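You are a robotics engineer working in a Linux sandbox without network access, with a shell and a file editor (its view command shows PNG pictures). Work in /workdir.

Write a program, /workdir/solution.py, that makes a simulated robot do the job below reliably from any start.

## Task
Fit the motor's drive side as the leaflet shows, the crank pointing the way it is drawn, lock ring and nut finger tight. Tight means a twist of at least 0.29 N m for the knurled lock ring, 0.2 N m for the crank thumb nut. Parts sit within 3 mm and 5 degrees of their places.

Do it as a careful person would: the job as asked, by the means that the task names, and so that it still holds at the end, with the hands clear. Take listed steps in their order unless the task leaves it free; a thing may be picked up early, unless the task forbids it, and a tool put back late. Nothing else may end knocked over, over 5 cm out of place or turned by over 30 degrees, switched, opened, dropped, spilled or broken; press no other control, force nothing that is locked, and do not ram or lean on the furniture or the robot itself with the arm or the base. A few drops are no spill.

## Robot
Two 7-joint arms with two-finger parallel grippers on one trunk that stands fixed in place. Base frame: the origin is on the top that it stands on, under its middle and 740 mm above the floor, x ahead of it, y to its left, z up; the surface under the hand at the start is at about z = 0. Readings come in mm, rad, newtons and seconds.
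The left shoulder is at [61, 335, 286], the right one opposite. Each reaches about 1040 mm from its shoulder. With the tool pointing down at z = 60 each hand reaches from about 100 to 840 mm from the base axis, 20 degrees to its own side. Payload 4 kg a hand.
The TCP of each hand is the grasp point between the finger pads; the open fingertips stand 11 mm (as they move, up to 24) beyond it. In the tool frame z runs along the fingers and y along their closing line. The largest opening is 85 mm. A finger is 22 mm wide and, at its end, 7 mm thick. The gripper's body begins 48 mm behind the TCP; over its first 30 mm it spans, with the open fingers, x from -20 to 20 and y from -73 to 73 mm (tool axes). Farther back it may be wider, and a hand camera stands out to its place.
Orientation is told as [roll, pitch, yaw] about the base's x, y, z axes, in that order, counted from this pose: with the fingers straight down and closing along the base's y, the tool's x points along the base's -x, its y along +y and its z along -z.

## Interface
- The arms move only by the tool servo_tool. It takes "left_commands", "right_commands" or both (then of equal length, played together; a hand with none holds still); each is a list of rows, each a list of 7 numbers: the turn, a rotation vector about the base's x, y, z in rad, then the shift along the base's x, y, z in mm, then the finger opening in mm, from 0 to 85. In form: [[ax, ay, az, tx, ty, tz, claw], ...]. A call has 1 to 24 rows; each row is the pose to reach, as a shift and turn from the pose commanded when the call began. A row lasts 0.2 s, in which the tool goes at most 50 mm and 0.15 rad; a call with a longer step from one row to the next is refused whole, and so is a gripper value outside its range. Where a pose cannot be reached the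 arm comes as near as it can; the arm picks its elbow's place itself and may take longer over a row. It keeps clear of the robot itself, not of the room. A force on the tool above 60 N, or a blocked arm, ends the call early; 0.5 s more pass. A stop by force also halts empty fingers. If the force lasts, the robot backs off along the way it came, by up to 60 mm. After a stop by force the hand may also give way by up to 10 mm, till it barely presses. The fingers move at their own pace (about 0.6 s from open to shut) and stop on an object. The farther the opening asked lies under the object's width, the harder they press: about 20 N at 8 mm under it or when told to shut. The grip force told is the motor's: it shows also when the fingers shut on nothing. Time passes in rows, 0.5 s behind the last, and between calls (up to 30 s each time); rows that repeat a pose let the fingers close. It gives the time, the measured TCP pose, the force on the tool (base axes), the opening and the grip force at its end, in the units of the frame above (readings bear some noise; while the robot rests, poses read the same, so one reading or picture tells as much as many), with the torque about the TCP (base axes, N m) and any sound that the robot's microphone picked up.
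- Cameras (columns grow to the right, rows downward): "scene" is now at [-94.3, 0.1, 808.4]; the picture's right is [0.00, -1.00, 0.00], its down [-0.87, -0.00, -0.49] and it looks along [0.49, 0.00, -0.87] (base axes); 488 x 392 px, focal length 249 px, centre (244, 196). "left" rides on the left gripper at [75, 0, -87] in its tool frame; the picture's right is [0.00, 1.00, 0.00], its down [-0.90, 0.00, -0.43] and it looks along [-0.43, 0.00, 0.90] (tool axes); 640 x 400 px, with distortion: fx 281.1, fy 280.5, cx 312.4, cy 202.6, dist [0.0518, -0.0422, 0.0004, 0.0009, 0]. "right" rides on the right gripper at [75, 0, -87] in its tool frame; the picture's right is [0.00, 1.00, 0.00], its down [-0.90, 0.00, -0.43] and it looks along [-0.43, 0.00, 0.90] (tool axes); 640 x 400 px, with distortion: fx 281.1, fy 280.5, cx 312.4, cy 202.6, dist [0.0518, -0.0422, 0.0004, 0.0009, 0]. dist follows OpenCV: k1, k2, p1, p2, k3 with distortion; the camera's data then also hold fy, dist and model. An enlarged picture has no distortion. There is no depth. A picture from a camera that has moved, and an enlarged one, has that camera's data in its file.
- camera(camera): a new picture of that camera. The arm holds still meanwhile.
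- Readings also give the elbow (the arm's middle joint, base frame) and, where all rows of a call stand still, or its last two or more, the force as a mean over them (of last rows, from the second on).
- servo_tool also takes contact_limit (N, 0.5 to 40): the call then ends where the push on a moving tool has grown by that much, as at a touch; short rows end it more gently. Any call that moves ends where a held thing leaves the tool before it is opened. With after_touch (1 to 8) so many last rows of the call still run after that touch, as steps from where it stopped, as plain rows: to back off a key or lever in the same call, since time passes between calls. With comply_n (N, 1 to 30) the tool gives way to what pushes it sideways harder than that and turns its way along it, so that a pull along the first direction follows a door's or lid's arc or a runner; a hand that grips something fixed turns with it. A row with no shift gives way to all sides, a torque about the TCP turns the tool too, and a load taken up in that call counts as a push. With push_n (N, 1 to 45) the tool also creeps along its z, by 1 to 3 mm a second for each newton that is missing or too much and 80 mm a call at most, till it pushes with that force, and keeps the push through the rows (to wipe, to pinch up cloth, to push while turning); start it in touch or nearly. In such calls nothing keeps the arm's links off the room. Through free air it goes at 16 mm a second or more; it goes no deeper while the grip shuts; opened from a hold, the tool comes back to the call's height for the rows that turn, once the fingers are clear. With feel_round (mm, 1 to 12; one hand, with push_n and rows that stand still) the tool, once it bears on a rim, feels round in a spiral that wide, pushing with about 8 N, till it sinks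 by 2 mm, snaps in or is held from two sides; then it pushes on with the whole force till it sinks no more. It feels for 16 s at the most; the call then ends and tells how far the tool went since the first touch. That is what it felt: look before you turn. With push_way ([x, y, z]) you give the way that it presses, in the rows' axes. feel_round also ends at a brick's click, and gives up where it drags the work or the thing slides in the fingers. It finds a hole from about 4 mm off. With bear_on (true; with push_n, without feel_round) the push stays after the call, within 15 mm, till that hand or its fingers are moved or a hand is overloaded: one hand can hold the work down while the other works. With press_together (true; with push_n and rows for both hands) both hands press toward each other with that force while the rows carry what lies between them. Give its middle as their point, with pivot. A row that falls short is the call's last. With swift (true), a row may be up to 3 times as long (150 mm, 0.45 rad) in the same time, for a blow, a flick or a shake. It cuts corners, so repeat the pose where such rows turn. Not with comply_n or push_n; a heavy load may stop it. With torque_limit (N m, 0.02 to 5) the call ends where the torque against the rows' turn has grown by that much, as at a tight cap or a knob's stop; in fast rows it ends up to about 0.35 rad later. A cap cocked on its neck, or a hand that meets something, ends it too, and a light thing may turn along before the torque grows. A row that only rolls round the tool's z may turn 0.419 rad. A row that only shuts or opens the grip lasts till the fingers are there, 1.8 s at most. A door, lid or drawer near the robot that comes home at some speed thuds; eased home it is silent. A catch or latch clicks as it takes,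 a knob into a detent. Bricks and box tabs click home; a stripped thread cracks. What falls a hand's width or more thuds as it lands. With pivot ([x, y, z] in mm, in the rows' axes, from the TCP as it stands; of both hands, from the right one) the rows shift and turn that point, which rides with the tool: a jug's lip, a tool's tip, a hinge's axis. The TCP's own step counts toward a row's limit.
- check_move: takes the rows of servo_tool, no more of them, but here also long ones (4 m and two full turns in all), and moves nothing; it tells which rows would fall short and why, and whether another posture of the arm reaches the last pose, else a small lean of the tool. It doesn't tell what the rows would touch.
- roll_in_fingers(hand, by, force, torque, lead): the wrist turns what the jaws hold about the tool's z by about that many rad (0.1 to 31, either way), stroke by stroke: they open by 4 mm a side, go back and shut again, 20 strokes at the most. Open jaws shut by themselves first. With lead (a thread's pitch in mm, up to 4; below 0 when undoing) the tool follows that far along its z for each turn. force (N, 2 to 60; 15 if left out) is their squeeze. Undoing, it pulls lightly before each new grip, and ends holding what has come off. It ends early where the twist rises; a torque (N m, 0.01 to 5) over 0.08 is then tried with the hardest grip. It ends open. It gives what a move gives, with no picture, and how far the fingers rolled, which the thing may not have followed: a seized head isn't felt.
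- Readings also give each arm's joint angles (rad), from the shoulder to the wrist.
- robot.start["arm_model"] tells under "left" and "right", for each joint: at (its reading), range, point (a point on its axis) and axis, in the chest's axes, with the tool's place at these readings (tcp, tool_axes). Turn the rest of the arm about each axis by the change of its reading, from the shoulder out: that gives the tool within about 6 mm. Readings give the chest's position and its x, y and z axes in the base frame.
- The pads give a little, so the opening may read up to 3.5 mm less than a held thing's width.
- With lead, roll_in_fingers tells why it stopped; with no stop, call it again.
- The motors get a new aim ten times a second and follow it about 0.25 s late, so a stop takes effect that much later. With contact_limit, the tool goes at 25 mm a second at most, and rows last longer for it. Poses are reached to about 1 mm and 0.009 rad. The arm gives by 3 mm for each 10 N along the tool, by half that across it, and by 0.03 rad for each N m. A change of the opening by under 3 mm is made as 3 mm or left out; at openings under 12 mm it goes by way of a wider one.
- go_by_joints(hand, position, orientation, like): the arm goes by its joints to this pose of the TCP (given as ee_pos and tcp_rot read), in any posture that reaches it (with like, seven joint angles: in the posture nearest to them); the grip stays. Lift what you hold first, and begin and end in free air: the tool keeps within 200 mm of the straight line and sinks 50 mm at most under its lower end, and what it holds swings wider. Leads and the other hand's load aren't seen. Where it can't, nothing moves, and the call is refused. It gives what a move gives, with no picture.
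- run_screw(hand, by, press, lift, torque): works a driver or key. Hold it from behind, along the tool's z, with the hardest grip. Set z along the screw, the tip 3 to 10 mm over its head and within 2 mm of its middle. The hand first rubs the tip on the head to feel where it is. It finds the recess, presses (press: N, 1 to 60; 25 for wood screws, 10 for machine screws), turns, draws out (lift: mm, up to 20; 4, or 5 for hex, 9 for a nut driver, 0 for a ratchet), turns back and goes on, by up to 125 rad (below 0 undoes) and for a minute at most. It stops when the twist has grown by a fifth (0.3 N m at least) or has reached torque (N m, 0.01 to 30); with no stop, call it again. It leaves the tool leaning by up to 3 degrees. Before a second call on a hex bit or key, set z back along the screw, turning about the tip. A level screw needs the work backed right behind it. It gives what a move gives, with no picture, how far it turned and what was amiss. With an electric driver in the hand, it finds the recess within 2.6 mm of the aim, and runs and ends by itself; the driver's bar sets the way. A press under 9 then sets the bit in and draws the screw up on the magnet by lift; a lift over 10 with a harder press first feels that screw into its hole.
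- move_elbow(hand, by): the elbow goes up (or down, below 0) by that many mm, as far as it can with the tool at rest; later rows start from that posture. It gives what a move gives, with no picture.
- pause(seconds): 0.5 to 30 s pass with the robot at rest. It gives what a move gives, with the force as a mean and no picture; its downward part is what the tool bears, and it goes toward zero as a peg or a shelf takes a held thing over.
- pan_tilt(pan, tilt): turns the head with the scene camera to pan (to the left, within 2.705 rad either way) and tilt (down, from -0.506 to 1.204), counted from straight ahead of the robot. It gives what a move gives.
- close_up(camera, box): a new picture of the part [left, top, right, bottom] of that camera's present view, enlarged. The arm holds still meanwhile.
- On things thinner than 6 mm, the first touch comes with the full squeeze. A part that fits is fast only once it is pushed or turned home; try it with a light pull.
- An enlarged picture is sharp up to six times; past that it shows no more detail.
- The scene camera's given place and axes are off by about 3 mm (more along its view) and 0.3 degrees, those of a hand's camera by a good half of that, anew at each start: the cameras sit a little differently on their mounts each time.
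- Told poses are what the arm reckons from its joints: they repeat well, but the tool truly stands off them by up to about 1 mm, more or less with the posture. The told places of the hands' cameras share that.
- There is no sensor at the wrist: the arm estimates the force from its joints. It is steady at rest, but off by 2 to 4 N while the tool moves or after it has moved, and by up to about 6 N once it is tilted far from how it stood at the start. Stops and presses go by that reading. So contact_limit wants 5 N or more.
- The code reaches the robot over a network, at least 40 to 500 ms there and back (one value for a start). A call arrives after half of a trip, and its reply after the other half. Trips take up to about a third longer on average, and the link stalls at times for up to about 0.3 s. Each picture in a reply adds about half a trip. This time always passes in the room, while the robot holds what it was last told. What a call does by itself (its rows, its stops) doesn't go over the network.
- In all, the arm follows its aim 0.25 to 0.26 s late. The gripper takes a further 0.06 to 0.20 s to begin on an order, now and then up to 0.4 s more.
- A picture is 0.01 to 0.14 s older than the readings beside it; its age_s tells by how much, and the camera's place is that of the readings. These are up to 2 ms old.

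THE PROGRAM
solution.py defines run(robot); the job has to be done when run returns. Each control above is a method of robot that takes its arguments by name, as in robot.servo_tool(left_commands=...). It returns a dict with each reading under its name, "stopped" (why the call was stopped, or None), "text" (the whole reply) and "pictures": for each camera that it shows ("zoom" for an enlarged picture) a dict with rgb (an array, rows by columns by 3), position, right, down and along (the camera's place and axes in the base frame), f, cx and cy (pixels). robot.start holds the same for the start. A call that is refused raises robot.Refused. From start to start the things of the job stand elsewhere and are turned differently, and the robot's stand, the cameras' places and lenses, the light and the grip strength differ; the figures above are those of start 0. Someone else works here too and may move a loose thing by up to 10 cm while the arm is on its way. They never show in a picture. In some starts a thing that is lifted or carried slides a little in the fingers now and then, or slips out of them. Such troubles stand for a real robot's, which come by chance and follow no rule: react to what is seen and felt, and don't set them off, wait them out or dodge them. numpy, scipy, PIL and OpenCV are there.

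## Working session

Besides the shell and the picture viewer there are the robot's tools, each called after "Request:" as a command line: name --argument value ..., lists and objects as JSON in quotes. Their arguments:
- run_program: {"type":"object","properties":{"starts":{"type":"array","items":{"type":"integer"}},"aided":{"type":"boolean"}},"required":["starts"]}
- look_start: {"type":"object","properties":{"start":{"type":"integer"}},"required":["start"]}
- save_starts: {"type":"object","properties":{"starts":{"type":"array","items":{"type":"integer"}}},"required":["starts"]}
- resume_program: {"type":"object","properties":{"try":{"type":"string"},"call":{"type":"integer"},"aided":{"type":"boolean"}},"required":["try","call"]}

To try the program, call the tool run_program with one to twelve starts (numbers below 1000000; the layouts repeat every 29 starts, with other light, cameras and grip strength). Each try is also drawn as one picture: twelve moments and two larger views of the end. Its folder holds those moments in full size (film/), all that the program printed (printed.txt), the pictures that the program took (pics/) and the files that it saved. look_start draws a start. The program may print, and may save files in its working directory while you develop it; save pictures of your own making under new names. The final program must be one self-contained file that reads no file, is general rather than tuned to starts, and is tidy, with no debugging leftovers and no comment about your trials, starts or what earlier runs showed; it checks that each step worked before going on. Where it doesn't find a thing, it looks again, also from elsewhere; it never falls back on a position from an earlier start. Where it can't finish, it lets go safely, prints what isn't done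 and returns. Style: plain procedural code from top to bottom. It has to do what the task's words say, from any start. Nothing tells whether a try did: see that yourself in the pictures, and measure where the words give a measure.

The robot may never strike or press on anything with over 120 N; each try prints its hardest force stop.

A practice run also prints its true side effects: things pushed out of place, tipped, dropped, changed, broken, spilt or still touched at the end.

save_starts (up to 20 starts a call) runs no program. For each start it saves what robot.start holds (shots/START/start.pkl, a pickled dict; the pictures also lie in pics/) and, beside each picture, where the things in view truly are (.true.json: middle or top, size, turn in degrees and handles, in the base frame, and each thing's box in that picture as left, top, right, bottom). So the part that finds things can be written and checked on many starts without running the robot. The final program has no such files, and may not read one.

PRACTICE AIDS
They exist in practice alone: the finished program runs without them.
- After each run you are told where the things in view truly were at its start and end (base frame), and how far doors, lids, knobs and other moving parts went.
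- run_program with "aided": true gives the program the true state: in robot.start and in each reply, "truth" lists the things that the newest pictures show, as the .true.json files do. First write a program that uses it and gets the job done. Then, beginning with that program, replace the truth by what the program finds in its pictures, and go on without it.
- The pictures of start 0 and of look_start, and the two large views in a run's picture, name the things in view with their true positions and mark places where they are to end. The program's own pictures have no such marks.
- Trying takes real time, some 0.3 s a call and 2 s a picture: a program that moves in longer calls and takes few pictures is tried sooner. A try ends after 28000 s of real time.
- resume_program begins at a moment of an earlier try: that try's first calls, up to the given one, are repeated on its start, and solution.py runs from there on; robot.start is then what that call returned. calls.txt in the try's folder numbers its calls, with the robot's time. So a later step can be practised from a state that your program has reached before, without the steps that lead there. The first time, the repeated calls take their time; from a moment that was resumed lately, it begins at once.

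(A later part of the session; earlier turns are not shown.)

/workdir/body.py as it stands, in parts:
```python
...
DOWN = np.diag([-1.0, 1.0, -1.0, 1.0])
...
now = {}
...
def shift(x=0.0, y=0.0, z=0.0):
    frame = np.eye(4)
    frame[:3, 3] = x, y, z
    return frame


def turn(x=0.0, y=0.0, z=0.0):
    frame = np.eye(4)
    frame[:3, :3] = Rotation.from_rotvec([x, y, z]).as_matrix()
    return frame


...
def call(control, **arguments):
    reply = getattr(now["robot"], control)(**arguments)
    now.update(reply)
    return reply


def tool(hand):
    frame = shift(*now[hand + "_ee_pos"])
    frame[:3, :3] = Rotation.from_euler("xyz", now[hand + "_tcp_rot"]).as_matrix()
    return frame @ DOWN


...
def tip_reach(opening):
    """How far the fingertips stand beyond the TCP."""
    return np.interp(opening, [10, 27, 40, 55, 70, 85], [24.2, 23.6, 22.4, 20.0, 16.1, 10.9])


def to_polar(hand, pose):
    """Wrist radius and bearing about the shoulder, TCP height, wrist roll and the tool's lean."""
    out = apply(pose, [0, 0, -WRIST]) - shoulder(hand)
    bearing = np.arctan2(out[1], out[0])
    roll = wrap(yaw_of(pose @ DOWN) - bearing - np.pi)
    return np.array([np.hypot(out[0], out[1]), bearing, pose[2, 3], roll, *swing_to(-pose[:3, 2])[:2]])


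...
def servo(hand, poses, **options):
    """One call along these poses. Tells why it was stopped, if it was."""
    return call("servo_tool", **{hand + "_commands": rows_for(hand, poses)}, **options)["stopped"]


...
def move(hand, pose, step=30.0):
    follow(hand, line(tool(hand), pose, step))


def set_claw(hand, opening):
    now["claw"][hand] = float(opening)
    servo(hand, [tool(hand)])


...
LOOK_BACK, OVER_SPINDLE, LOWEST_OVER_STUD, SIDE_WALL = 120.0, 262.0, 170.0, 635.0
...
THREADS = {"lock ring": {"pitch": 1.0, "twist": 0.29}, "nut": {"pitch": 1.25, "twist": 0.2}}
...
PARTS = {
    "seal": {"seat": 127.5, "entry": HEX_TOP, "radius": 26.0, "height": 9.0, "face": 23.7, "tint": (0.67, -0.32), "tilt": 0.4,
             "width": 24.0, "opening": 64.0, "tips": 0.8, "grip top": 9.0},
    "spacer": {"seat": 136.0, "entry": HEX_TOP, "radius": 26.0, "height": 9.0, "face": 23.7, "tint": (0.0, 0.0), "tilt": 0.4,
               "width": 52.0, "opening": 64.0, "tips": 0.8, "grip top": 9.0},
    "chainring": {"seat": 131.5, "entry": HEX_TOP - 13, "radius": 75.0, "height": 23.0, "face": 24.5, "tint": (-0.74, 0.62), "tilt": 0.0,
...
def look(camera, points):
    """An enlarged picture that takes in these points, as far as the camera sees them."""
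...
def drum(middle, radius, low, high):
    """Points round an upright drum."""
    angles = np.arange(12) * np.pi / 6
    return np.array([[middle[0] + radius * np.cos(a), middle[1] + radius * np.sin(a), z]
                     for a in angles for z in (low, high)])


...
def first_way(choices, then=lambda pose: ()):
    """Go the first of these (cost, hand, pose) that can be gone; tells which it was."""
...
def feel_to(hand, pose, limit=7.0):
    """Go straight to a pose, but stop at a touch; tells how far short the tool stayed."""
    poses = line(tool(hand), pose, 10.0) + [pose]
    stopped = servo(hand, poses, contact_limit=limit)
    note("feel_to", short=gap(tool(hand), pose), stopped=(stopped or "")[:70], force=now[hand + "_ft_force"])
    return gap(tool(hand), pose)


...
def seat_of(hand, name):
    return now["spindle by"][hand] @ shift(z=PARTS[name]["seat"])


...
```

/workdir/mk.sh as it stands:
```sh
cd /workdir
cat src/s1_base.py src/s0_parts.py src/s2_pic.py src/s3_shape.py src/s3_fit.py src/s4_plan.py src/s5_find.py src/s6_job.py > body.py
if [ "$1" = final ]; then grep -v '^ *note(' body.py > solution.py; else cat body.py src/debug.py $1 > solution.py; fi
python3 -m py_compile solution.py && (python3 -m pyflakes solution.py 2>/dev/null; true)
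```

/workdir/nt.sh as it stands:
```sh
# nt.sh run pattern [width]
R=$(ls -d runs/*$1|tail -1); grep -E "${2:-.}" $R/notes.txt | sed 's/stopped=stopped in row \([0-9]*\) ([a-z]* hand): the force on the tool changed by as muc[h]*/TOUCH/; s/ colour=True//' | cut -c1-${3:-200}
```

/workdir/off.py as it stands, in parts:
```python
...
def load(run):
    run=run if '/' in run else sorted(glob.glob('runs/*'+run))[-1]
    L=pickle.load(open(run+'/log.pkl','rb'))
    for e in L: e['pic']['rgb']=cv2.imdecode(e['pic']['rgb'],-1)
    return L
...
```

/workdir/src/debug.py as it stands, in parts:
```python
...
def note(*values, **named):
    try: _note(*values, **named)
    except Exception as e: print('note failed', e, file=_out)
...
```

View /workdir/pics/a.png

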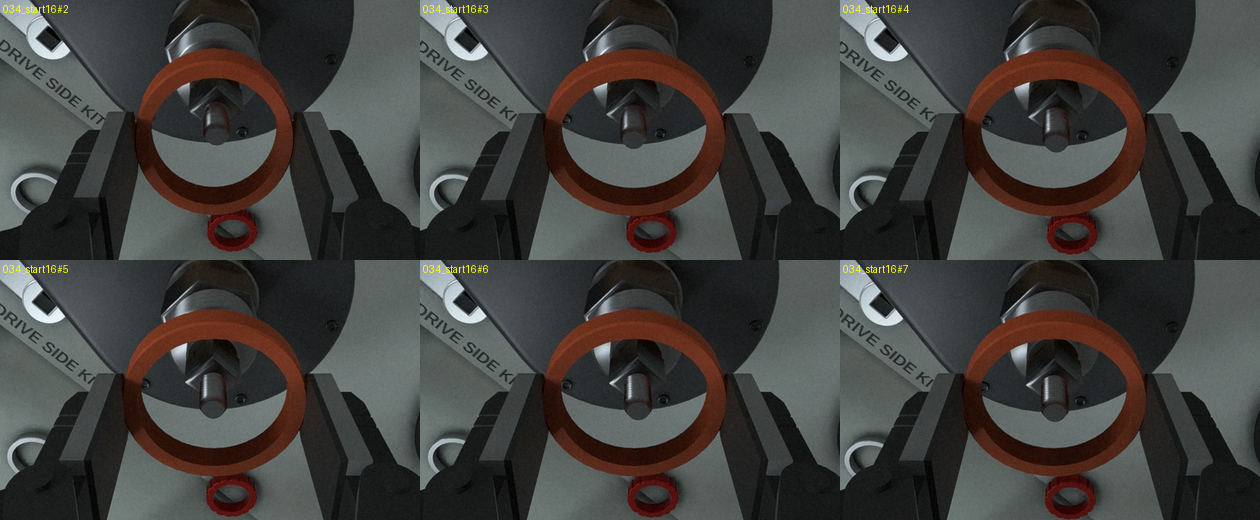

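```bash
cd /workdir && for s in 0 33 39 12 13; do echo == $s; grep -E "lowered|roll |hold (lock|nut)|on spindle (lock|nut)" runs/029_start$s/notes.txt | awk '/hold lock/{a=1} a' | grep -v "lowered.*end=1[78][0-9]" | sed 's/more=.*fingers rolled/fr/; s/stopped in row [0-9]* ([a-z]* hand): //; s/kept=.*| true/true/' | cut -c1-260; done
```

```text
== 0
321 #43 hold lock ring [127.6 -132.9 51.0] tilt(0.3 0.1) yaw 0.0 0.68 true [127.0, -133.0, 56.0] t0 y-113.0 err [0.6 0.1 0.5]
327 #44 hold lock ring [404.2 -35.1 227.7] tilt(-0.2 0.2) yaw 0.4 0.60 true [404.0, -35.0, 233.0] t1 y-113.0 err [ 0.2 -0.   0.2]
332 #45 hold lock ring [405.0 -35.0 169.7] tilt(0.2 -0.0) yaw -0.1 0.62 true [405.0, -35.0, 175.0] t0 y-113.0 err [-0.1 -0.   0.2]
332 #45 lowered [405.0 -35.0 169.7] tilt(0.2 -0.0) yaw -0.1 end=164.50 
397 #45 roll [405.1 -35.3 191.2] tilt(-0.1 0.1) yaw -69.8 stopped=None fr': 15.359, 'strokes': 6} 
459 #45 roll [405.3 -34.6 190.0] tilt(-0.0 0.6) yaw -70.0 stopped=None fr': 12.566, 'strokes': 5} 
521 #45 roll [404.8 -34.5 193.3] tilt(0.0 0.3) yaw -70.4 stopped=None fr': 9.425, 'strokes': 6} 
564 #45 roll [405.2 -35.7 202.4] tilt(-0.1 0.3) yaw 102.4 stopped=the grip shut on nothing fr': 3.264, 'strokes': 3} 
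569 #46 on spindle lock ring [405.0 -34.6 166.2] tilt(-0.5 0.0) yaw -89.9 0.73 home=0.59  | true [405.0, -35.0, 171.0] t0 y-131.0 err [-0.   0.5  0.7]
686 #64 hold nut [251.4 -8.3 59.1] tilt(0.3 -0.0) yaw 0.1 0.65 true [251.0, -8.0, 66.0] t2 y-114.0 err [ 0.4 -0.4  0.1]
691 #65 hold nut [404.3 -35.0 228.2] tilt(0.1 -0.4) yaw 0.1 0.63 true [404.0, -35.0, 235.0] t2 y-114.0 err [ 0.3 -0.   0.2]
695 #66 hold nut [404.0 -34.5 213.1] tilt(0.2 0.7) yaw 0.1 0.61 true [405.0, -35.0, 219.0] t0 y-114.0 err [-1.   0.5  1. ]
695 #66 lowered [404.0 -34.5 213.1] tilt(0.2 0.7) yaw 0.1 end=203.00 
760 #66 roll [405.1 -35.0 234.4] tilt(-0.5 1.0) yaw 60.0 stopped=None fr': 17.279, 'strokes': 6} 
824 #67 roll [405.2 -35.3 232.5] tilt(-0.1 0.8) yaw 10.0 stopped=None fr': 13.439, 'strokes': 5} 
893 #68 roll [404.8 -35.0 231.8] tilt(-0.0 1.4) yaw 164.0 stopped=it turns too hard, or the strokes slip, at about 0.23 N m fr': 9.547, 'strokes': 6} 
898 #70 on spindle nut [405.1 -35.7 206.3] tilt(-0.3 -0.3) yaw -90.0 0.69 home=0.55  | true [405.0, -35.0, 212.0] t0 y-151.0 err [ 0.1 -0.7  1.3]
== 33
198 #35 hold lock ring [290.9 -162.1 59.8] tilt(0.9 0.0) yaw 0.0 0.69 true [290.0, -161.0, 65.0] t0 y140.0 err [ 0.9 -1.2  0.3]
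202 #36 hold lock ring [404.3 -34.6 227.4] tilt(-0.2 0.1) yaw 0.4 0.63 true [404.0, -33.0, 233.0] t1 y141.0 err [ 0.3 -1.6 -0.1]
206 #37 hold lock ring [405.5 -36.4 169.7] tilt(0.6 0.0) yaw 0.0 0.63 true [405.0, -35.0, 175.0] t0 y140.0 err [ 0.5 -1.4  0.2]
206 #37 lowered [405.5 -36.4 169.7] tilt(0.6 0.0) yaw 0.0 end=164.50 
270 #37 roll [405.3 -34.4 190.2] tilt(-0.6 -0.2) yaw -64.9 stopped=None fr': 15.01, 'strokes': 6} 
339 #37 roll [404.9 -34.0 190.0] tilt(-0.7 -1.0) yaw 58.5 stopped=None fr': 11.065, 'strokes': 6} 
370 #37 roll [403.6 -35.7 190.4] tilt(-0.5 -0.9) yaw 51.9 stopped=the twist at the wrist rose to the torque asked for fr': 2.967, 'strokes': 4} 
374 #38 on spindle lock ring [405.0 -35.5 166.1] tilt(-0.1 0.4) yaw -89.7 0.67 home=0.54  | true [405.0, -35.0, 171.0] t0 y120.0 err [ 0.  -0.5  0.6]
444 #53 hold nut [163.1 -74.2 52.0] tilt(-0.7 0.2) yaw 0.0 0.67 true [162.0, -73.0, 59.0] t1 y77.0 err [ 1.1 -1.1 -0. ]
448 #54 hold nut [404.8 -34.7 228.7] tilt(-0.6 0.6) yaw 0.4 0.65 true [404.0, -33.0, 235.0] t1 y78.0 err [ 0.9 -1.6  0.7]
451 #55 hold nut [405.7 -36.3 212.5] tilt(-1.1 0.0) yaw 0.5 0.62 true [405.0, -35.0, 219.0] t0 y78.0 err [ 0.7 -1.1  0.5]
451 #55 lowered [405.7 -36.3 212.5] tilt(-1.1 0.0) yaw 0.5 end=203.00 
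513 #55 roll [404.7 -34.0 232.9] tilt(0.5 -0.9) yaw -69.1 stopped=None fr': 15.359, 'strokes': 6} 
585 #56 roll [405.1 -34.9 229.8] tilt(-0.0 -0.7) yaw -69.1 stopped=None fr': 15.708, 'strokes': 6} 
664 #57 roll [404.7 -34.6 227.8] tilt(-0.1 -0.6) yaw 60.9 stopped=it turns too hard, or the strokes slip, at about 0.29 N m fr': 9.844, 'strokes': 8} 
668 #59 on spindle nut [405.7 -34.8 203.2] tilt(0.4 0.4) yaw -89.7 0.75 home=0.60  | true [405.0, -35.0, 212.0] t0 y27.0 err [ 0.7  0.2 -1.8]
== 39
274 #40 hold lock ring [251.9 -210.5 58.8] tilt(-0.0 0.4) yaw 0.0 0.72 true [252.0, -210.0, 64.0] t0 y161.0 err [-0.1 -0.5  0.3]
279 #41 hold lock ring [405.0 -34.5 228.4] tilt(0.1 0.2) yaw 0.0 0.63 true [404.0, -34.0, 233.0] t0 y161.0 err [ 1.  -0.5  0.9]
284 #42 hold lock ring [405.8 -35.6 169.8] tilt(0.1 0.0) yaw 0.0 0.58 true [405.0, -35.0, 175.0] t0 y161.0 err [ 0.8 -0.6  0.3]
284 #42 lowered [405.8 -35.6 169.8] tilt(0.1 0.0) yaw 0.0 end=164.50 
351 #42 roll [404.6 -34.5 191.1] tilt(-0.1 -0.4) yaw -65.7 stopped=None fr': 17.104, 'strokes': 6} 
419 #42 roll [404.6 -35.5 192.3] tilt(-0.1 -1.0) yaw 96.2 stopped=the twist at the wrist rose to the torque asked for fr': 9.529, 'strokes': 6} 
423 #43 on spindle lock ring [405.5 -35.5 166.4] tilt(-0.3 0.0) yaw -90.2 0.74 home=0.60  | true [405.0, -35.0, 171.0] t0 y143.0 err [ 0.5 -0.5  0.9]
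537 #63 hold nut [242.3 33.4 60.2] tilt(-0.1 -1.3) yaw -0.1 0.63 true [242.0, 32.0, 67.0] t2 y132.0 err [0.1 1.4 0.2]
542 #64 hold nut [405.5 -34.9 228.9] tilt(0.0 0.0) yaw -14.8 0.58 true [405.0, -36.0, 236.0] t1 y118.0 err [ 0.5  1.1 -0.1]
545 #65 hold nut [405.5 -33.5 212.6] tilt(0.8 0.6) yaw -15.3 0.57 true [405.0, -35.0, 219.0] t0 y117.0 err [0.6 1.4 0.6]
545 #65 lowered [405.5 -33.5 212.6] tilt(0.8 0.6) yaw -15.3 end=203.00 
610 #65 roll [404.5 -35.2 233.2] tilt(-0.0 0.2) yaw 54.7 stopped=None fr': 17.104, 'strokes': 6} 
674 #66 roll [405.7 -34.9 230.7] tilt(0.4 -0.4) yaw 5.0 stopped=None fr': 13.439, 'strokes': 5} 
752 #67 roll [405.5 -34.9 228.6] tilt(-0.1 -0.9) yaw 166.2 stopped=it turns too hard, or the strokes slip, at about 0.27 N m fr': 9.547, 'strokes': 8} 
757 #69 on spindle nut [406.2 -35.5 206.1] tilt(0.1 0.2) yaw -90.0 0.65 home=0.52  | true [405.0, -35.0, 212.0] t0 y74.0 err [ 1.2 -0.5  1.1]
== 12
220 #36 hold lock ring [232.1 -55.5 59.7] tilt(0.4 -0.3) yaw 0.0 0.72 true [233.0, -56.0, 65.0] t0 y-67.0 err [-0.9  0.5  0.2]
224 #37 hold lock ring [354.5 15.6 227.8] tilt(0.1 -0.1) yaw 0.4 0.71 true [356.0, 15.0, 233.0] t0 y-66.0 err [-1.5  0.6  0.3]
229 #38 hold lock ring [354.0 15.3 169.6] tilt(0.0 -0.0) yaw 0.0 0.69 true [355.0, 15.0, 175.0] t0 y-67.0 err [-1.   0.3  0.1]
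229 #38 lowered [354.0 15.3 169.6] tilt(0.0 -0.0) yaw 0.0 end=164.50 
293 #38 roll [354.8 15.9 191.1] tilt(-0.1 -0.2) yaw -90.0 stopped=None fr': 15.184, 'strokes': 6} 
358 #38 roll [354.5 15.4 190.6] tilt(-0.8 -0.5) yaw 104.7 stopped=the twist at the wrist rose to the torque asked for fr': 9.913, 'strokes': 6} 
362 #39 on spindle lock ring [354.5 15.3 166.3] tilt(-0.3 -0.2) yaw -89.8 0.86 home=0.69  | true [355.0, 15.0, 171.0] t0 y-82.0 err [-0.5  0.4  0.8]
481 #59 hold nut [90.5 -57.1 49.7] tilt(-0.4 -0.2) yaw -0.0 0.73 true [91.0, -58.0, 57.0] t1 y10.0 err [-0.5  0.9 -0.3]
486 #60 hold nut [353.8 16.1 227.6] tilt(0.1 -0.2) yaw 0.4 0.72 true [355.0, 15.0, 236.0] t1 y11.0 err [-1.2  1.1 -1.4]
489 #61 hold nut [353.9 16.4 211.1] tilt(-0.7 -0.3) yaw 0.3 0.69 true [355.0, 15.0, 219.0] t0 y11.0 err [-1.1  1.5 -0.9]
489 #61 lowered [353.9 16.4 211.1] tilt(-0.7 -0.3) yaw 0.3 end=203.00 
553 #61 roll [354.8 15.8 235.2] tilt(-0.1 -0.1) yaw -79.6 stopped=None fr': 16.057, 'strokes': 6} 
626 #62 roll [354.9 15.3 232.5] tilt(0.1 -0.3) yaw -79.3 stopped=None fr': 15.708, 'strokes': 6} 
680 #63 roll [354.6 15.1 231.5] tilt(1.0 0.1) yaw 76.6 stopped=the twist at the wrist rose to the torque asked for fr': 6.597, 'strokes': 5} 
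684 #65 on spindle nut [354.2 15.8 205.0] tilt(0.0 -0.0) yaw -89.8 0.83 home=0.67  | true [355.0, 15.0, 212.0] t0 y-55.0 err [-0.8  0.7  0. ]
724 #67 roll [354.7 15.7 231.3] tilt(0.1 -0.1) yaw -105.5 stopped=the twist at the wrist rose to the torque asked for fr': 0.017, 'strokes': 2} 
== 13
214 #36 hold lock ring [234.5 -222.0 56.4] tilt(-0.7 -17.5) yaw -0.5 0.79 true [232.0, -222.0, 62.0] t18 y-91.0 err [ 0.8  0.1 -0.3]
236 #39 hold lock ring [340.9 -210.8 59.0] tilt(0.6 -0.2) yaw -0.0 0.67 true [340.0, -211.0, 64.0] t0 y-180.0 err [0.9 0.2 0.5]
239 #40 hold lock ring [405.2 -36.0 227.8] tilt(0.0 0.1) yaw 15.1 0.60 true [404.0, -35.0, 233.0] t0 y-165.0 err [ 1.2 -1.   0.3]
244 #41 hold lock ring [406.0 -35.4 169.4] tilt(-0.1 0.4) yaw 15.6 0.58 true [405.0, -35.0, 175.0] t0 y-164.0 err [ 1.  -0.4 -0.1]
244 #41 lowered [406.0 -35.4 169.4] tilt(-0.1 0.4) yaw 15.6 end=164.50 
309 #41 roll [406.2 -34.5 191.4] tilt(-0.3 -0.5) yaw 10.5 stopped=None fr': 14.486, 'strokes': 6} 
382 #41 roll [405.1 -35.5 190.5] tilt(-0.7 -0.8) yaw 104.1 stopped=None fr': 11.519, 'strokes': 6} 
418 #41 roll [405.1 -35.0 191.2] tilt(-0.4 -0.6) yaw 170.5 stopped=the twist at the wrist rose to the torque asked for fr': 1.763, 'strokes': 5} 
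421 #42 on spindle lock ring [406.0 -35.1 165.9] tilt(0.0 -0.4) yaw -89.6 0.68 home=0.54  | true [405.0, -35.0, 171.0] t0 y-178.0 err [ 0.9 -0.1  0.4]
```

```bash
cd /workdir && for s in 0 33 39 12; do echo == $s; grep -E "on spindle crank|  crank|tight|turned" runs/029_start$s/notes.txt | sed 's/kept=.*| true/true/' | cut -c1-200; tail -22 runs/029_start$s/calls.txt | grep -n roll; done; python3 - <<'E'
import pickle
L=pickle.load(open('runs/029_start0/log.pkl','rb'))
for o in L[-1]['truth']: print(o)
E
```

```text
== 0
668 #61 on spindle crank [404.3 -34.8 188.1] tilt(3.8 0.7) yaw -90.2 0.61 home=0.44  | true [404.0, -109.0, 192.0] t4 y-90.0 err [ 0.2 -0.3  0.2]
760 #67   crank [404.7 -35.2 186.0] tilt(-0.0 0.0) yaw -90.0  | true [404.0, -109.0, 192.0] t4 y-90.0 err [ 0.7 -0.2  3. ]
824 #68   crank [404.7 -35.2 186.0] tilt(-0.0 0.0) yaw -90.0  | true [405.0, -109.0, 192.0] t3 y-90.0 err [-0.3 -0.2  3. ]
893 #69   crank [404.7 -35.2 186.0] tilt(-0.0 0.0) yaw -90.0  | true [402.0, -109.0, 196.0] t0 y-92.0 err [ 2.7 -0.2 -1. ]
903 #71 on spindle crank [405.2 -34.0 206.6] tilt(7.4 2.6) yaw -92.5 0.32 home=0.34  | true [402.0, -109.0, 196.0] t0 y-92.0 err [ 0.2  0.5 10.1]
903 #71 tight [404.7 -35.2 204.0] tilt(-0.0 0.0) yaw -90.0  | true [405.0, -35.0, 212.0] t0 y-151.0 err [-0.3 -0.2 -1. ]
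10:284 759.9 s roll_in_fingers
12:286 823.5 s roll_in_fingers
14:288 893.3 s roll_in_fingers
== 33
427 #50 on spindle crank [405.3 -34.7 186.5] tilt(3.5 -0.1) yaw -90.2 0.59 home=0.45  | true [405.0, -109.0, 192.0] t4 y-90.0 err [ 0.1 -0.1 -1.1]
513 #56   crank [404.9 -34.3 186.0] tilt(-0.0 0.0) yaw -89.7  | true [405.0, -109.0, 192.0] t4 y-90.0 err [0.4 0.7 3. ]
585 #57   crank [404.9 -34.3 186.0] tilt(-0.0 0.0) yaw -89.7  | true [405.0, -109.0, 193.0] t3 y-90.0 err [0.4 0.7 2. ]
664 #58   crank [404.9 -34.3 186.0] tilt(-0.0 0.0) yaw -89.7  | true [401.0, -108.0, 196.0] t0 y-93.0 err [ 4.4 -0.3 -1. ]
675 #60 on spindle crank None 0.00 home=0.34 
675 #60 tight [404.9 -34.3 204.0] tilt(-0.0 0.0) yaw -89.7  | true [405.0, -35.0, 212.0] t0 y27.0 err [-0.1  0.7 -1. ]
9:232 513.2 s roll_in_fingers
11:234 585.1 s roll_in_fingers
13:236 664.4 s roll_in_fingers
== 39
521 #60 on spindle crank [406.0 -34.2 187.3] tilt(4.0 -0.0) yaw -90.1 0.57 home=0.33  | true [405.0, -109.0, 192.0] t4 y-90.0 err [ 0.8  0.3 -0.8]
610 #66   crank [405.5 -34.4 186.0] tilt(-0.0 0.0) yaw -90.0  | true [405.0, -109.0, 192.0] t4 y-90.0 err [0.5 0.6 3. ]
674 #67   crank [405.5 -34.4 186.0] tilt(-0.0 0.0) yaw -90.0  | true [405.0, -109.0, 192.0] t4 y-90.0 err [0.5 0.6 3. ]
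752 #68   crank [405.5 -34.4 186.0] tilt(-0.0 0.0) yaw -90.0  | true [402.0, -109.0, 196.0] t0 y-92.0 err [ 3.5  0.6 -1. ]
761 #70 on spindle crank None 0.00 home=0.31 
761 #70 tight [405.5 -34.4 204.0] tilt(-0.0 0.0) yaw -90.0  | true [405.0, -35.0, 212.0] t0 y74.0 err [ 0.5  0.6 -1. ]
10:273 609.7 s roll_in_fingers
12:275 673.9 s roll_in_fingers
14:277 752.5 s roll_in_fingers
== 12
460 #56 on spindle crank [354.8 15.7 186.8] tilt(3.3 0.8) yaw -89.8 0.62 home=0.46  | true [355.0, -59.0, 192.0] t4 y-90.0 err [ 0.2  0.3 -0.5]
553 #62   crank [354.1 15.7 186.0] tilt(-0.0 0.0) yaw -89.8  | true [355.0, -59.0, 192.0] t4 y-90.0 err [-0.6  0.7  3. ]
626 #63   crank [354.1 15.7 186.0] tilt(-0.0 0.0) yaw -89.8  | true [355.0, -59.0, 193.0] t3 y-90.0 err [-0.6  0.7  2. ]
680 #64   crank [354.1 15.7 186.0] tilt(-0.0 0.0) yaw -89.8  | true [352.0, -59.0, 196.0] t0 y-92.0 err [ 2.4  0.7 -1. ]
692 #66 on spindle crank [354.9 17.8 190.8] tilt(1.0 0.2) yaw -92.5 0.46 home=0.34  | true [352.0, -59.0, 196.0] t0 y-92.0 err [-0.3  2.7  2.5]
692 #66 tight [354.1 15.7 204.0] tilt(-0.0 0.0) yaw -89.8  | true [355.0, 15.0, 212.0] t0 y-55.0 err [-0.9  0.7 -1. ]
701 #66 turned force=[-0.7, -1.0, 4.1] torque=[0.19, 0.08, -0.1] 
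706 #67 on spindle crank [353.3 18.2 191.0] tilt(1.1 1.7) yaw -90.2 0.46 home=0.55  | true [354.0, -59.0, 196.0] t0 y-91.0 err [-0.8  3.1  2.6]
706 #67 turned back [354.1 15.7 204.0] tilt(-0.0 0.0) yaw -89.8  | true [355.0, 15.0, 212.0] t0 y-54.0 err [-0.9  0.7 -1. ]
724 #68   crank [354.1 15.7 186.0] tilt(-0.0 0.0) yaw -89.8  | true [354.0, -59.0, 196.0] t0 y-91.0 err [ 0.4  0.7 -1. ]
729 #69 on spindle crank [353.3 18.3 192.4] tilt(1.5 1.5) yaw -90.7 0.46 home=0.56  | true [354.0, -59.0, 196.0] t0 y-91.0 err [-1.4  3.1  3.4]
729 #69 tight again [354.1 15.7 204.0] tilt(-0.0 0.0) yaw -89.8  | true [355.0, 15.0, 212.0] t0 y-58.0 err [-0.9  0.7 -1. ]
13:290 723.7 s roll_in_fingers
{'name': 'dust seal', 'centre': [404.0, -35.0, 131.0], 'size': [52.0, 52.0, 9.0], 'yaw': -9.0, 'tilt': 0, 'foot_top_z': [127.0, 136.0]}
{'name': 'chainring spacer', 'centre': [404.0, -35.0, 140.0], 'size': [52.0, 52.0, 9.0], 'yaw': -83.0, 'tilt': 0, 'foot_top_z': [136.0, 145.0]}
{'name': 'dished chainring', 'centre': [405.0, -35.0, 143.0], 'size': [148.0, 145.0, 23.0], 'yaw': 89.0, 'tilt': 0, 'foot_top_z': [132.0, 155.0]}
{'name': 'chain guard', 'centre': [405.0, -35.0, 154.0], 'size': [164.0, 162.0, 22.0], 'yaw': 149.0, 'tilt': 0, 'foot_top_z': [143.0, 165.0]}
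{'name': 'spindle bush', 'centre': [405.0, -35.0, 182.0], 'size': [28.0, 28.0, 9.0], 'yaw': -41.0, 'tilt': 0, 'foot_top_z': [178.0, 187.0]}
{'name': 'short crank', 'centre': [402.0, -109.0, 196.0], 'size': [183.0, 35.0, 18.0], 'yaw': -92.0, 'tilt': 0, 'foot_top_z': [187.0, 205.0]}
{'name': 'knurled lock ring', 'centre': [405.0, -35.0, 171.0], 'size': [47.0, 47.0, 11.0], 'yaw': -131.0, 'tilt': 0, 'foot_top_z': [165.0, 176.0]}
{'name': 'crank thumb nut', 'centre': [405.0, -35.0, 212.0], 'size': [27.0, 27.0, 14.0], 'yaw': -151.0, 'tilt': 0, 'foot_top_z': [205.0, 219.0]}
{'name': 'cradled motor', 'centre': [405.0, -5.0, 113.0], 'size': [191.0, 140.0, 207.0], 'yaw': -90.0, 'tilt': 0, 'foot_top_z': [9.0, 216.0]}
{'name': 'drive kit board', 'centre': [375.0, -10.0, 5.0], 'size': [720.0, 270.0, 9.0], 'yaw': -90.0, 'tilt': 0, 'foot_top_z': [0.0, 9.0]}
{'name': 'motor leaflet', 'centre': [625.0, 256.0, 133.0], 'size': [420.0, 193.0, 265.0], 'yaw': -90.0, 'tilt': 0, 'foot_top_z': [0.0, 265.0]}
```

View /workdir/runs/029_start33/film.png

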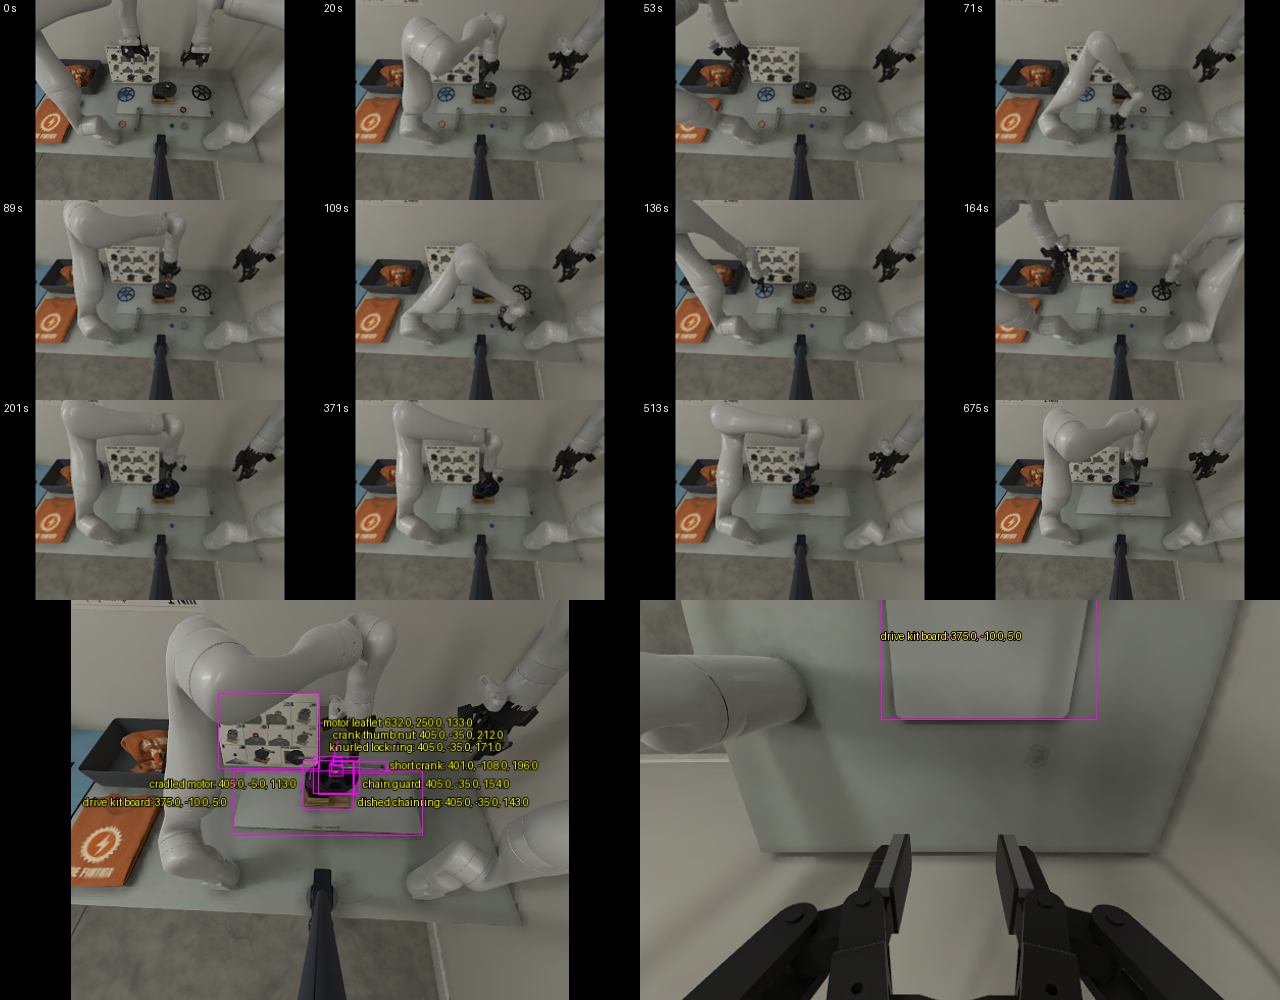

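```bash
cd /workdir && awk '$2>320&&$2<575' runs/029_start0/calls.txt | tr '\n' ';'; echo; tail -12 runs/029_start0/calls.txt | tr '\n' ';'
cat > t5.py <<'E'
WHICH='029_start0'
def test(hand):
    name='nut' if now['t']>800 else 'lock ring'
    part=PARTS[name]
    def st(t):
        note(t,tool(hand),opening=now[hand+'_opening'],force=now[hand+'_grasp_force'],F=now[hand+'_ft_force'],T=now[hand+'_wrist_torque'])
    def see(t):
        look(hand,drum(now['spindle'][:2,3],60,190,200)); note('  '+t,seat_of(hand,name),name=name)
    st('begin'); see('')
    now['claw'][hand]=part['opening']
    g=shift(*now['spindle by'][hand][:2,3],part['seat']+part['tips']+1+tip_reach(part['width']))@turn(z=to_polar(hand,tool(hand))[1]+np.pi+1)@DOWN
    first_way([(0,hand,shift(z=OVER_SPINDLE-g[2,3])@g)]); feel_to(hand,g); st('down')
    set_claw(hand,0); servo(hand,[g]*4); st('shut')
    for a in (0.03,0.06,0.1,0.15,0.2,0.3,0.4,0.5):
        servo(hand,[turn(z=0)@g@turn(z=a)]*4); st('turn %.2f'%a)
    see('own')
    set_claw(hand,part['opening']); servo(hand,[tool(hand)]*4); st('open')
    for f in (60,60):
        r=call("roll_in_fingers", hand=hand, by=2, force=f, torque=THREADS[name]["twist"] + 0.2, lead=THREADS[name]["pitch"]); st('roll %s %s %s'%(r['stopped'],r['fingers rolled'],r['strokes'])); see('roll')
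E
python3 rs.py t5.py 029_start0
```

```text
186 321.4 s servo_tool;187 321.9 s close_up;188 322.6 s check_move;189 326.9 s servo_tool;190 327.3 s close_up;191 328.8 s servo_tool;192 332.5 s servo_tool;193 333.0 s close_up;194 396.9 s roll_in_fingers;195 459.1 s roll_in_fingers;196 521.4 s roll_in_fingers;197 564.1 s roll_in_fingers;198 565.6 s servo_tool;199 567.1 s servo_tool;200 568.6 s servo_tool;201 569.0 s close_up;202 570.2 s check_move;203 573.9 s servo_tool;204 574.4 s check_move;
285 760.2 s close_up;286 823.5 s roll_in_fingers;287 823.9 s close_up;288 893.3 s roll_in_fingers;289 893.7 s close_up;290 895.0 s servo_tool;291 896.3 s servo_tool;292 897.8 s servo_tool;293 898.2 s close_up;294 898.9 s check_move;295 903.0 s servo_tool;296 903.5 s close_up;
```

Request:
resume_program --try "runs/029_start0" --call 296 --aided true

```text
start 0: the program ran to its end; ended at 951 s after 24 calls; force stops 0; side effects: none; picture: runs/035_start0/film.png
truly, at the start (base frame, mm): dust seal middle [134.0, 231.0, 5.0], turned -19.0 degrees; chainring spacer middle [285.0, -140.0, 14.0], turned -90.0 degrees; dished chainring middle [400.0, 279.0, 21.0], turned 87.0 degrees; chain guard middle [361.0, -331.0, 20.0], turned 120.0 degrees; spindle bush middle [165.0, -300.0, 5.0], turned 49.0 degrees; short crank middle [275.0, 151.0, 18.0], turned -90.0 degrees; knurled lock ring middle [127.0, -134.0, 6.0], turned -114.0 degrees; crank thumb nut middle [251.0, -9.0, 16.0], turned -114.0 degrees; cradled motor middle [405.0, -5.0, 113.0], turned -90.0 degrees; drive kit board middle [375.0, -10.0, 5.0], turned -90.0 degrees; motor leaflet middle [625.0, 256.0, 133.0], turned -90.0 degrees
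truly, at the end (base frame, mm): dust seal middle [404.0, -35.0, 131.0], turned -9.0 degrees; chainring spacer middle [404.0, -35.0, 140.0], turned -83.0 degrees; dished chainring middle [405.0, -35.0, 143.0], turned 89.0 degrees; chain guard middle [405.0, -35.0, 154.0], turned 149.0 degrees; spindle bush middle [405.0, -35.0, 182.0], turned -42.0 degrees; short crank middle [400.0, -109.0, 196.0], turned -93.0 degrees; knurled lock ring middle [405.0, -35.0, 171.0], turned -131.0 degrees; crank thumb nut middle [405.0, -35.0, 212.0], turned -155.0 degrees; cradled motor middle [405.0, -5.0, 113.0], turned -90.0 degrees; drive kit board middle [375.0, -10.0, 5.0], turned -90.0 degrees; motor leaflet middle [625.0, 256.0, 133.0], turned -90.0 degrees
END fitted 0 t 951 real 1984 cpu 1
```

```bash
cd /workdir; for r in $(ls -d runs/* | tail -1); do echo $r; grep -v feel_to $r/notes.txt | cut -c1-220; done
```

```text
runs/035_start0
904 #-1 begin [404.4 -75.3 271.9] tilt(-0.0 0.2) yaw -89.9 opening=85.20 force=0.10 F=[-0.6, 0.1, -0.4] T=[0.04, -0.11, -0.03] 
904 #0    [404.7 -35.2 204.0] tilt(-0.0 0.0) yaw -90.0  | true [405.0, -35.0, 212.0] t0 y-151.0 err [-0.3 -0.2 -1. ]
910 #0 down [405.0 -35.9 232.0] tilt(0.2 0.2) yaw -86.3 opening=40.00 force=0.00 F=[-0.2, -0.8, -1.5] T=[0.11, -0.13, -0.01] 
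914 #0 shut [404.9 -35.8 232.3] tilt(0.1 0.1) yaw -86.3 opening=27.60 force=19.70 F=[-1.4, -3.1, 1.2] T=[0.02, -0.06, -0.01] 
915 #0 turn 0.03 [404.8 -35.4 232.3] tilt(-0.1 -0.0) yaw -87.8 opening=27.60 force=20.00 F=[-2.3, -3.3, 3.0] T=[-0.03, -0.11, 0.03] 
917 #0 turn 0.06 [404.9 -35.1 232.1] tilt(-0.1 -0.0) yaw -89.8 opening=27.10 force=20.00 F=[-2.9, -3.1, 4.2] T=[-0.1, -0.09, 0.04] 
919 #0 turn 0.10 [404.9 -34.7 231.9] tilt(-0.2 -0.1) yaw -92.0 opening=27.10 force=19.80 F=[-3.1, -3.5, 4.3] T=[0.1, -0.07, -0.02] 
920 #0 turn 0.15 [405.0 -34.5 231.7] tilt(0.3 -0.1) yaw -95.1 opening=27.60 force=20.00 F=[-1.3, -3.2, 5.1] T=[0.28, -0.25, 0.01] 
922 #0 turn 0.20 [405.0 -34.5 231.4] tilt(0.2 0.1) yaw -97.5 opening=27.60 force=20.40 F=[0.4, -2.0, 5.2] T=[0.32, -0.05, 0.03] 
924 #0 turn 0.30 [405.1 -35.1 230.6] tilt(-0.1 0.2) yaw -103.7 opening=27.60 force=19.60 F=[-0.5, -0.7, 4.5] T=[0.34, -0.24, 0.07] 
926 #0 turn 0.40 [404.8 -35.5 230.3] tilt(-0.2 -0.1) yaw -109.1 opening=27.60 force=20.00 F=[2.9, -0.3, 0.9] T=[0.35, -0.12, 0.01] 
927 #0 turn 0.50 [404.3 -36.3 230.4] tilt(-0.0 -0.1) yaw -114.9 opening=27.60 force=19.80 F=[2.4, -0.4, -0.6] T=[0.19, -0.18, 0.21] 
927 #1   own [404.7 -35.2 204.0] tilt(-0.0 0.0) yaw -90.0  | true [405.0, -35.0, 212.0] t0 y-152.0 err [-0.3 -0.2 -1. ]
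931 #1 open [403.4 -36.1 230.4] tilt(-0.0 -0.1) yaw -115.0 opening=40.40 force=0.20 F=[-0.4, -0.7, -0.8] T=[0.04, -0.17, 0.08] 
940 #1 roll None 2.007 2 [404.4 -34.9 230.7] tilt(-0.0 -0.2) yaw 130.3 opening=41.50 force=0.10 F=[-0.6, 0.6, -0.4] T=[-0.03, -0.21, -0.06] 
940 #2   roll [404.7 -35.2 204.0] tilt(-0.0 0.0) yaw -90.0  | true [405.0, -35.0, 212.0] t0 y-154.0 err [-0.3 -0.2 -1. ]
951 #2 roll None 2.007 2 [404.7 -35.3 230.8] tilt(0.0 -0.0) yaw 15.4 opening=41.50 force=0.10 F=[-1.1, 0.0, -0.4] T=[-0.04, -0.29, -0.12] 
951 #3   roll [404.7 -35.2 204.0] tilt(-0.0 0.0) yaw -90.0  | true [405.0, -35.0, 212.0] t0 y-155.0 err [-0.3 -0.2 -1. ]
```

```bash
cd /workdir && for d in runs/0[12]*; do f=$(grep -m1 -oE "shut opening=[0-9.]+ force=[0-9.]+" $d/notes.txt 2>/dev/null | sed 's/.*force=//'); [ -n "$f" ] && echo "${d##*start}:$f"; done | sort -n | awk -F: '!s[$1]++' | tr '\n' ' '
cat > t5.py <<'E'
WHICH='029_start0'
def test(hand):
    name='nut'
    part=PARTS[name]
    def st(t):
        note(t,tool(hand),opening=now[hand+'_opening'],force=now[hand+'_grasp_force'],F=now[hand+'_ft_force'],T=now[hand+'_wrist_torque'])
    def see(t):
        look(hand,drum(now['spindle'][:2,3],60,190,200)); note('  '+t,seat_of(hand,name),name=name)
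    now['claw'][hand]=part['opening']
    g=shift(*now['spindle by'][hand][:2,3],part['seat']+part['tips']+1+tip_reach(part['width']))@turn(z=to_polar(hand,tool(hand))[1]+np.pi+1)@DOWN
    first_way([(0,hand,shift(z=OVER_SPINDLE-g[2,3])@g)]); feel_to(hand,g); st('down')
    for tq in (.2,.24,.28,.33):
        r=call("roll_in_fingers", hand=hand, by=3, force=20, torque=tq, lead=THREADS[name]["pitch"]); st('roll %.2f %s %s %s'%(tq,r['stopped'],r['fingers rolled'],r['strokes'])); see('roll')
    move(hand,shift(z=OVER_SPINDLE-tool(hand)[2,3])@tool(hand))
    now['claw'][hand]=13.
    first_way([(0,hand,shift(z=OVER_SPINDLE-g[2,3])@g)]); set_claw(hand,13)
    feel_to(hand,shift(z=240-g[2,3])@g); st('on top')
    for p in (20,40):
        h=tool(hand)
        s=servo(hand,[h]*5+[h@turn(z=a) for a in np.arange(1,13)*.05],push_n=p); st('pressed %s %s'%(p,s)); see('')
    move(hand,shift(z=OVER_SPINDLE-tool(hand)[2,3])@tool(hand)); see('end')
E
python3 rs.py t5.py 029_start0
```

```text
0:17.60 9:30.60 11:38.00 12:39.70 13:25.50 16:40.80 30:36.50 33:27.40 34:35.10 36:34.20 39:24.70 
```

Request:
resume_program --try "runs/029_start0" --call 296 --aided true

```text
start 0: the program ran to its end; ended at 1022 s after 25 calls; force stops 0; side effects: drive nut is still touched; picture: runs/036_start0/film.png
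truly, at the start (base frame, mm): dust seal middle [134.0, 231.0, 5.0], turned -19.0 degrees; chainring spacer middle [285.0, -140.0, 14.0], turned -90.0 degrees; dished chainring middle [400.0, 279.0, 21.0], turned 87.0 degrees; chain guard middle [361.0, -331.0, 20.0], turned 120.0 degrees; spindle bush middle [165.0, -300.0, 5.0], turned 49.0 degrees; short crank middle [275.0, 151.0, 18.0], turned -90.0 degrees; knurled lock ring middle [127.0, -134.0, 6.0], turned -114.0 degrees; crank thumb nut middle [251.0, -9.0, 16.0], turned -114.0 degrees; cradled motor middle [405.0, -5.0, 113.0], turned -90.0 degrees; drive kit board middle [375.0, -10.0, 5.0], turned -90.0 degrees; motor leaflet middle [625.0, 256.0, 133.0], turned -90.0 degrees
truly, at the end (base frame, mm): dust seal middle [405.0, -35.0, 131.0], turned -9.0 degrees; dished chainring middle [405.0, -34.0, 143.0], turned 89.0 degrees; chain guard middle [405.0, -34.0, 154.0], turned 149.0 degrees; spindle bush middle [405.0, -35.0, 182.0], turned -42.0 degrees; short crank middle [400.0, -108.0, 196.0], turned -94.0 degrees; knurled lock ring middle [405.0, -35.0, 171.0], turned -131.0 degrees; crank thumb nut middle [405.0, -35.0, 212.0], turned -165.0 degrees; cradled motor middle [405.0, -5.0, 113.0], turned -90.0 degrees; drive kit board middle [375.0, -10.0, 5.0], turned -90.0 degrees; motor leaflet middle [625.0, 256.0, 133.0], turned -90.0 degrees
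CRASH ^^^^^^^^^^^^
  File "solution.py", line 178, in follow
    raise Trouble("the %s arm fell short" % hand)
<run_path>.Trouble: the right arm fell short

END fitted 0 t 1022 real 300 cpu 1
```

```bash
cd /workdir; for r in $(ls -d runs/* | tail -1); do echo $r; grep -v feel_to $r/notes.txt | cut -c1-240; done
```

```text
runs/036_start0
910 #-1 down [404.2 -35.7 231.3] tilt(0.0 -0.2) yaw -86.2 opening=40.00 force=0.10 F=[-0.1, -0.8, 0.0] T=[0.05, -0.16, -0.02] 
924 #-1 roll 0.20 the twist at the wrist rose to the torque asked for 0.506 2 [404.6 -35.6 231.3] tilt(0.1 0.2) yaw -125.2 opening=41.50 force=0.10 F=[-1.9, -0.6, -0.4] T=[-0.02, -0.41, -0.18] 
924 #0   roll [404.7 -35.2 204.0] tilt(-0.0 0.0) yaw -90.0  | true [405.0, -35.0, 212.0] t0 y-152.0 err [-0.3 -0.2 -1. ]
947 #0 roll 0.24 None 3.002 3 [405.4 -36.2 231.3] tilt(0.1 0.1) yaw 109.5 opening=41.20 force=0.00 F=[-0.4, -1.1, -0.6] T=[0.1, -0.16, 0.02] 
947 #1   roll [404.7 -35.2 204.0] tilt(-0.0 0.0) yaw -90.0  | true [405.0, -35.0, 212.0] t0 y-155.0 err [-0.3 -0.2 -1. ]
969 #1 roll 0.28 None 3.002 3 [405.1 -35.0 232.1] tilt(0.2 0.2) yaw 57.8 opening=41.50 force=0.00 F=[-0.6, -0.8, 0.2] T=[0.14, -0.22, -0.19] 
969 #2   roll [404.7 -35.2 204.0] tilt(-0.0 0.0) yaw -90.0  | true [405.0, -35.0, 212.0] t0 y-157.0 err [-0.3 -0.2 -1. ]
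998 #2 roll 0.33 None 3.002 3 [405.2 -35.0 233.0] tilt(0.3 0.2) yaw 66.2 opening=41.50 force=0.10 F=[-0.8, -1.4, -1.8] T=[0.3, -0.28, -0.08] 
998 #3   roll [404.7 -35.2 204.0] tilt(-0.0 0.0) yaw -90.0  | true [405.0, -35.0, 212.0] t0 y-160.0 err [-0.3 -0.2 -1. ]
1011 #3 on top [405.1 -35.4 242.9] tilt(0.0 -0.0) yaw -86.3 opening=13.70 force=0.10 F=[-2.0, -1.2, 3.8] T=[-0.01, -0.24, 0.0] 
1016 #3 pressed 20 None [406.8 -35.5 242.8] tilt(0.5 -0.3) yaw -120.5 opening=13.70 force=0.30 F=[-0.4, -3.0, 19.7] T=[-0.11, 0.27, 0.13] 
1016 #4    [404.7 -35.2 204.0] tilt(-0.0 0.0) yaw -90.0  | true [405.0, -35.0, 212.0] t0 y-160.0 err [-0.3 -0.2 -1. ]
1021 #4 pressed 40 None [411.9 -34.6 242.6] tilt(0.8 -0.8) yaw -154.7 opening=15.60 force=3.20 F=[1.4, -4.0, 39.6] T=[-0.37, 0.04, 0.21] 
1021 #5    [404.7 -35.2 204.0] tilt(-0.0 0.0) yaw -90.0  | true [405.0, -35.0, 212.0] t0 y-165.0 err [-0.3 -0.2 -1. ]
Traceback (most recent call last):
  File "solution.py", line 1320, in run
    try: _run(robot)
         ~~~~^^^^^^^
  File "solution.py", line 1337, in _run
    test(min(HANDS,key=lambda h:np.linalg.norm(tool(h)[:2,3]-now['spindle'][:2,3])))
    ~~~~^^^^^^^^^^^^^^^^^^^^^^^^^^^^^^^^^^^^^^^^^^^^^^^^^^^^^^^^^^^^^^^^^^^^^^^^^^^^
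  File "solution.py", line 1358, in test
    move(hand,shift(z=OVER_SPINDLE-tool(hand)[2,3])@tool(hand)); see('end')
    ~~~~^^^^^^^^^^^^^^^^^^^^^^^^^^^^^^^^^^^^^^^^^^^^^^^^^^^^^^^
  File "solution.py", line 183, in move
    follow(hand, line(tool(hand), pose, step))
    ~~~~~~^^^^^^^^^^^^^^^^^^^^^^^^^^^^^^^^^^^^
  File "solution.py", line 178, in follow
    raise Trouble("the %s arm fell short" % hand)
<run_path>.Trouble: the right arm fell short
```

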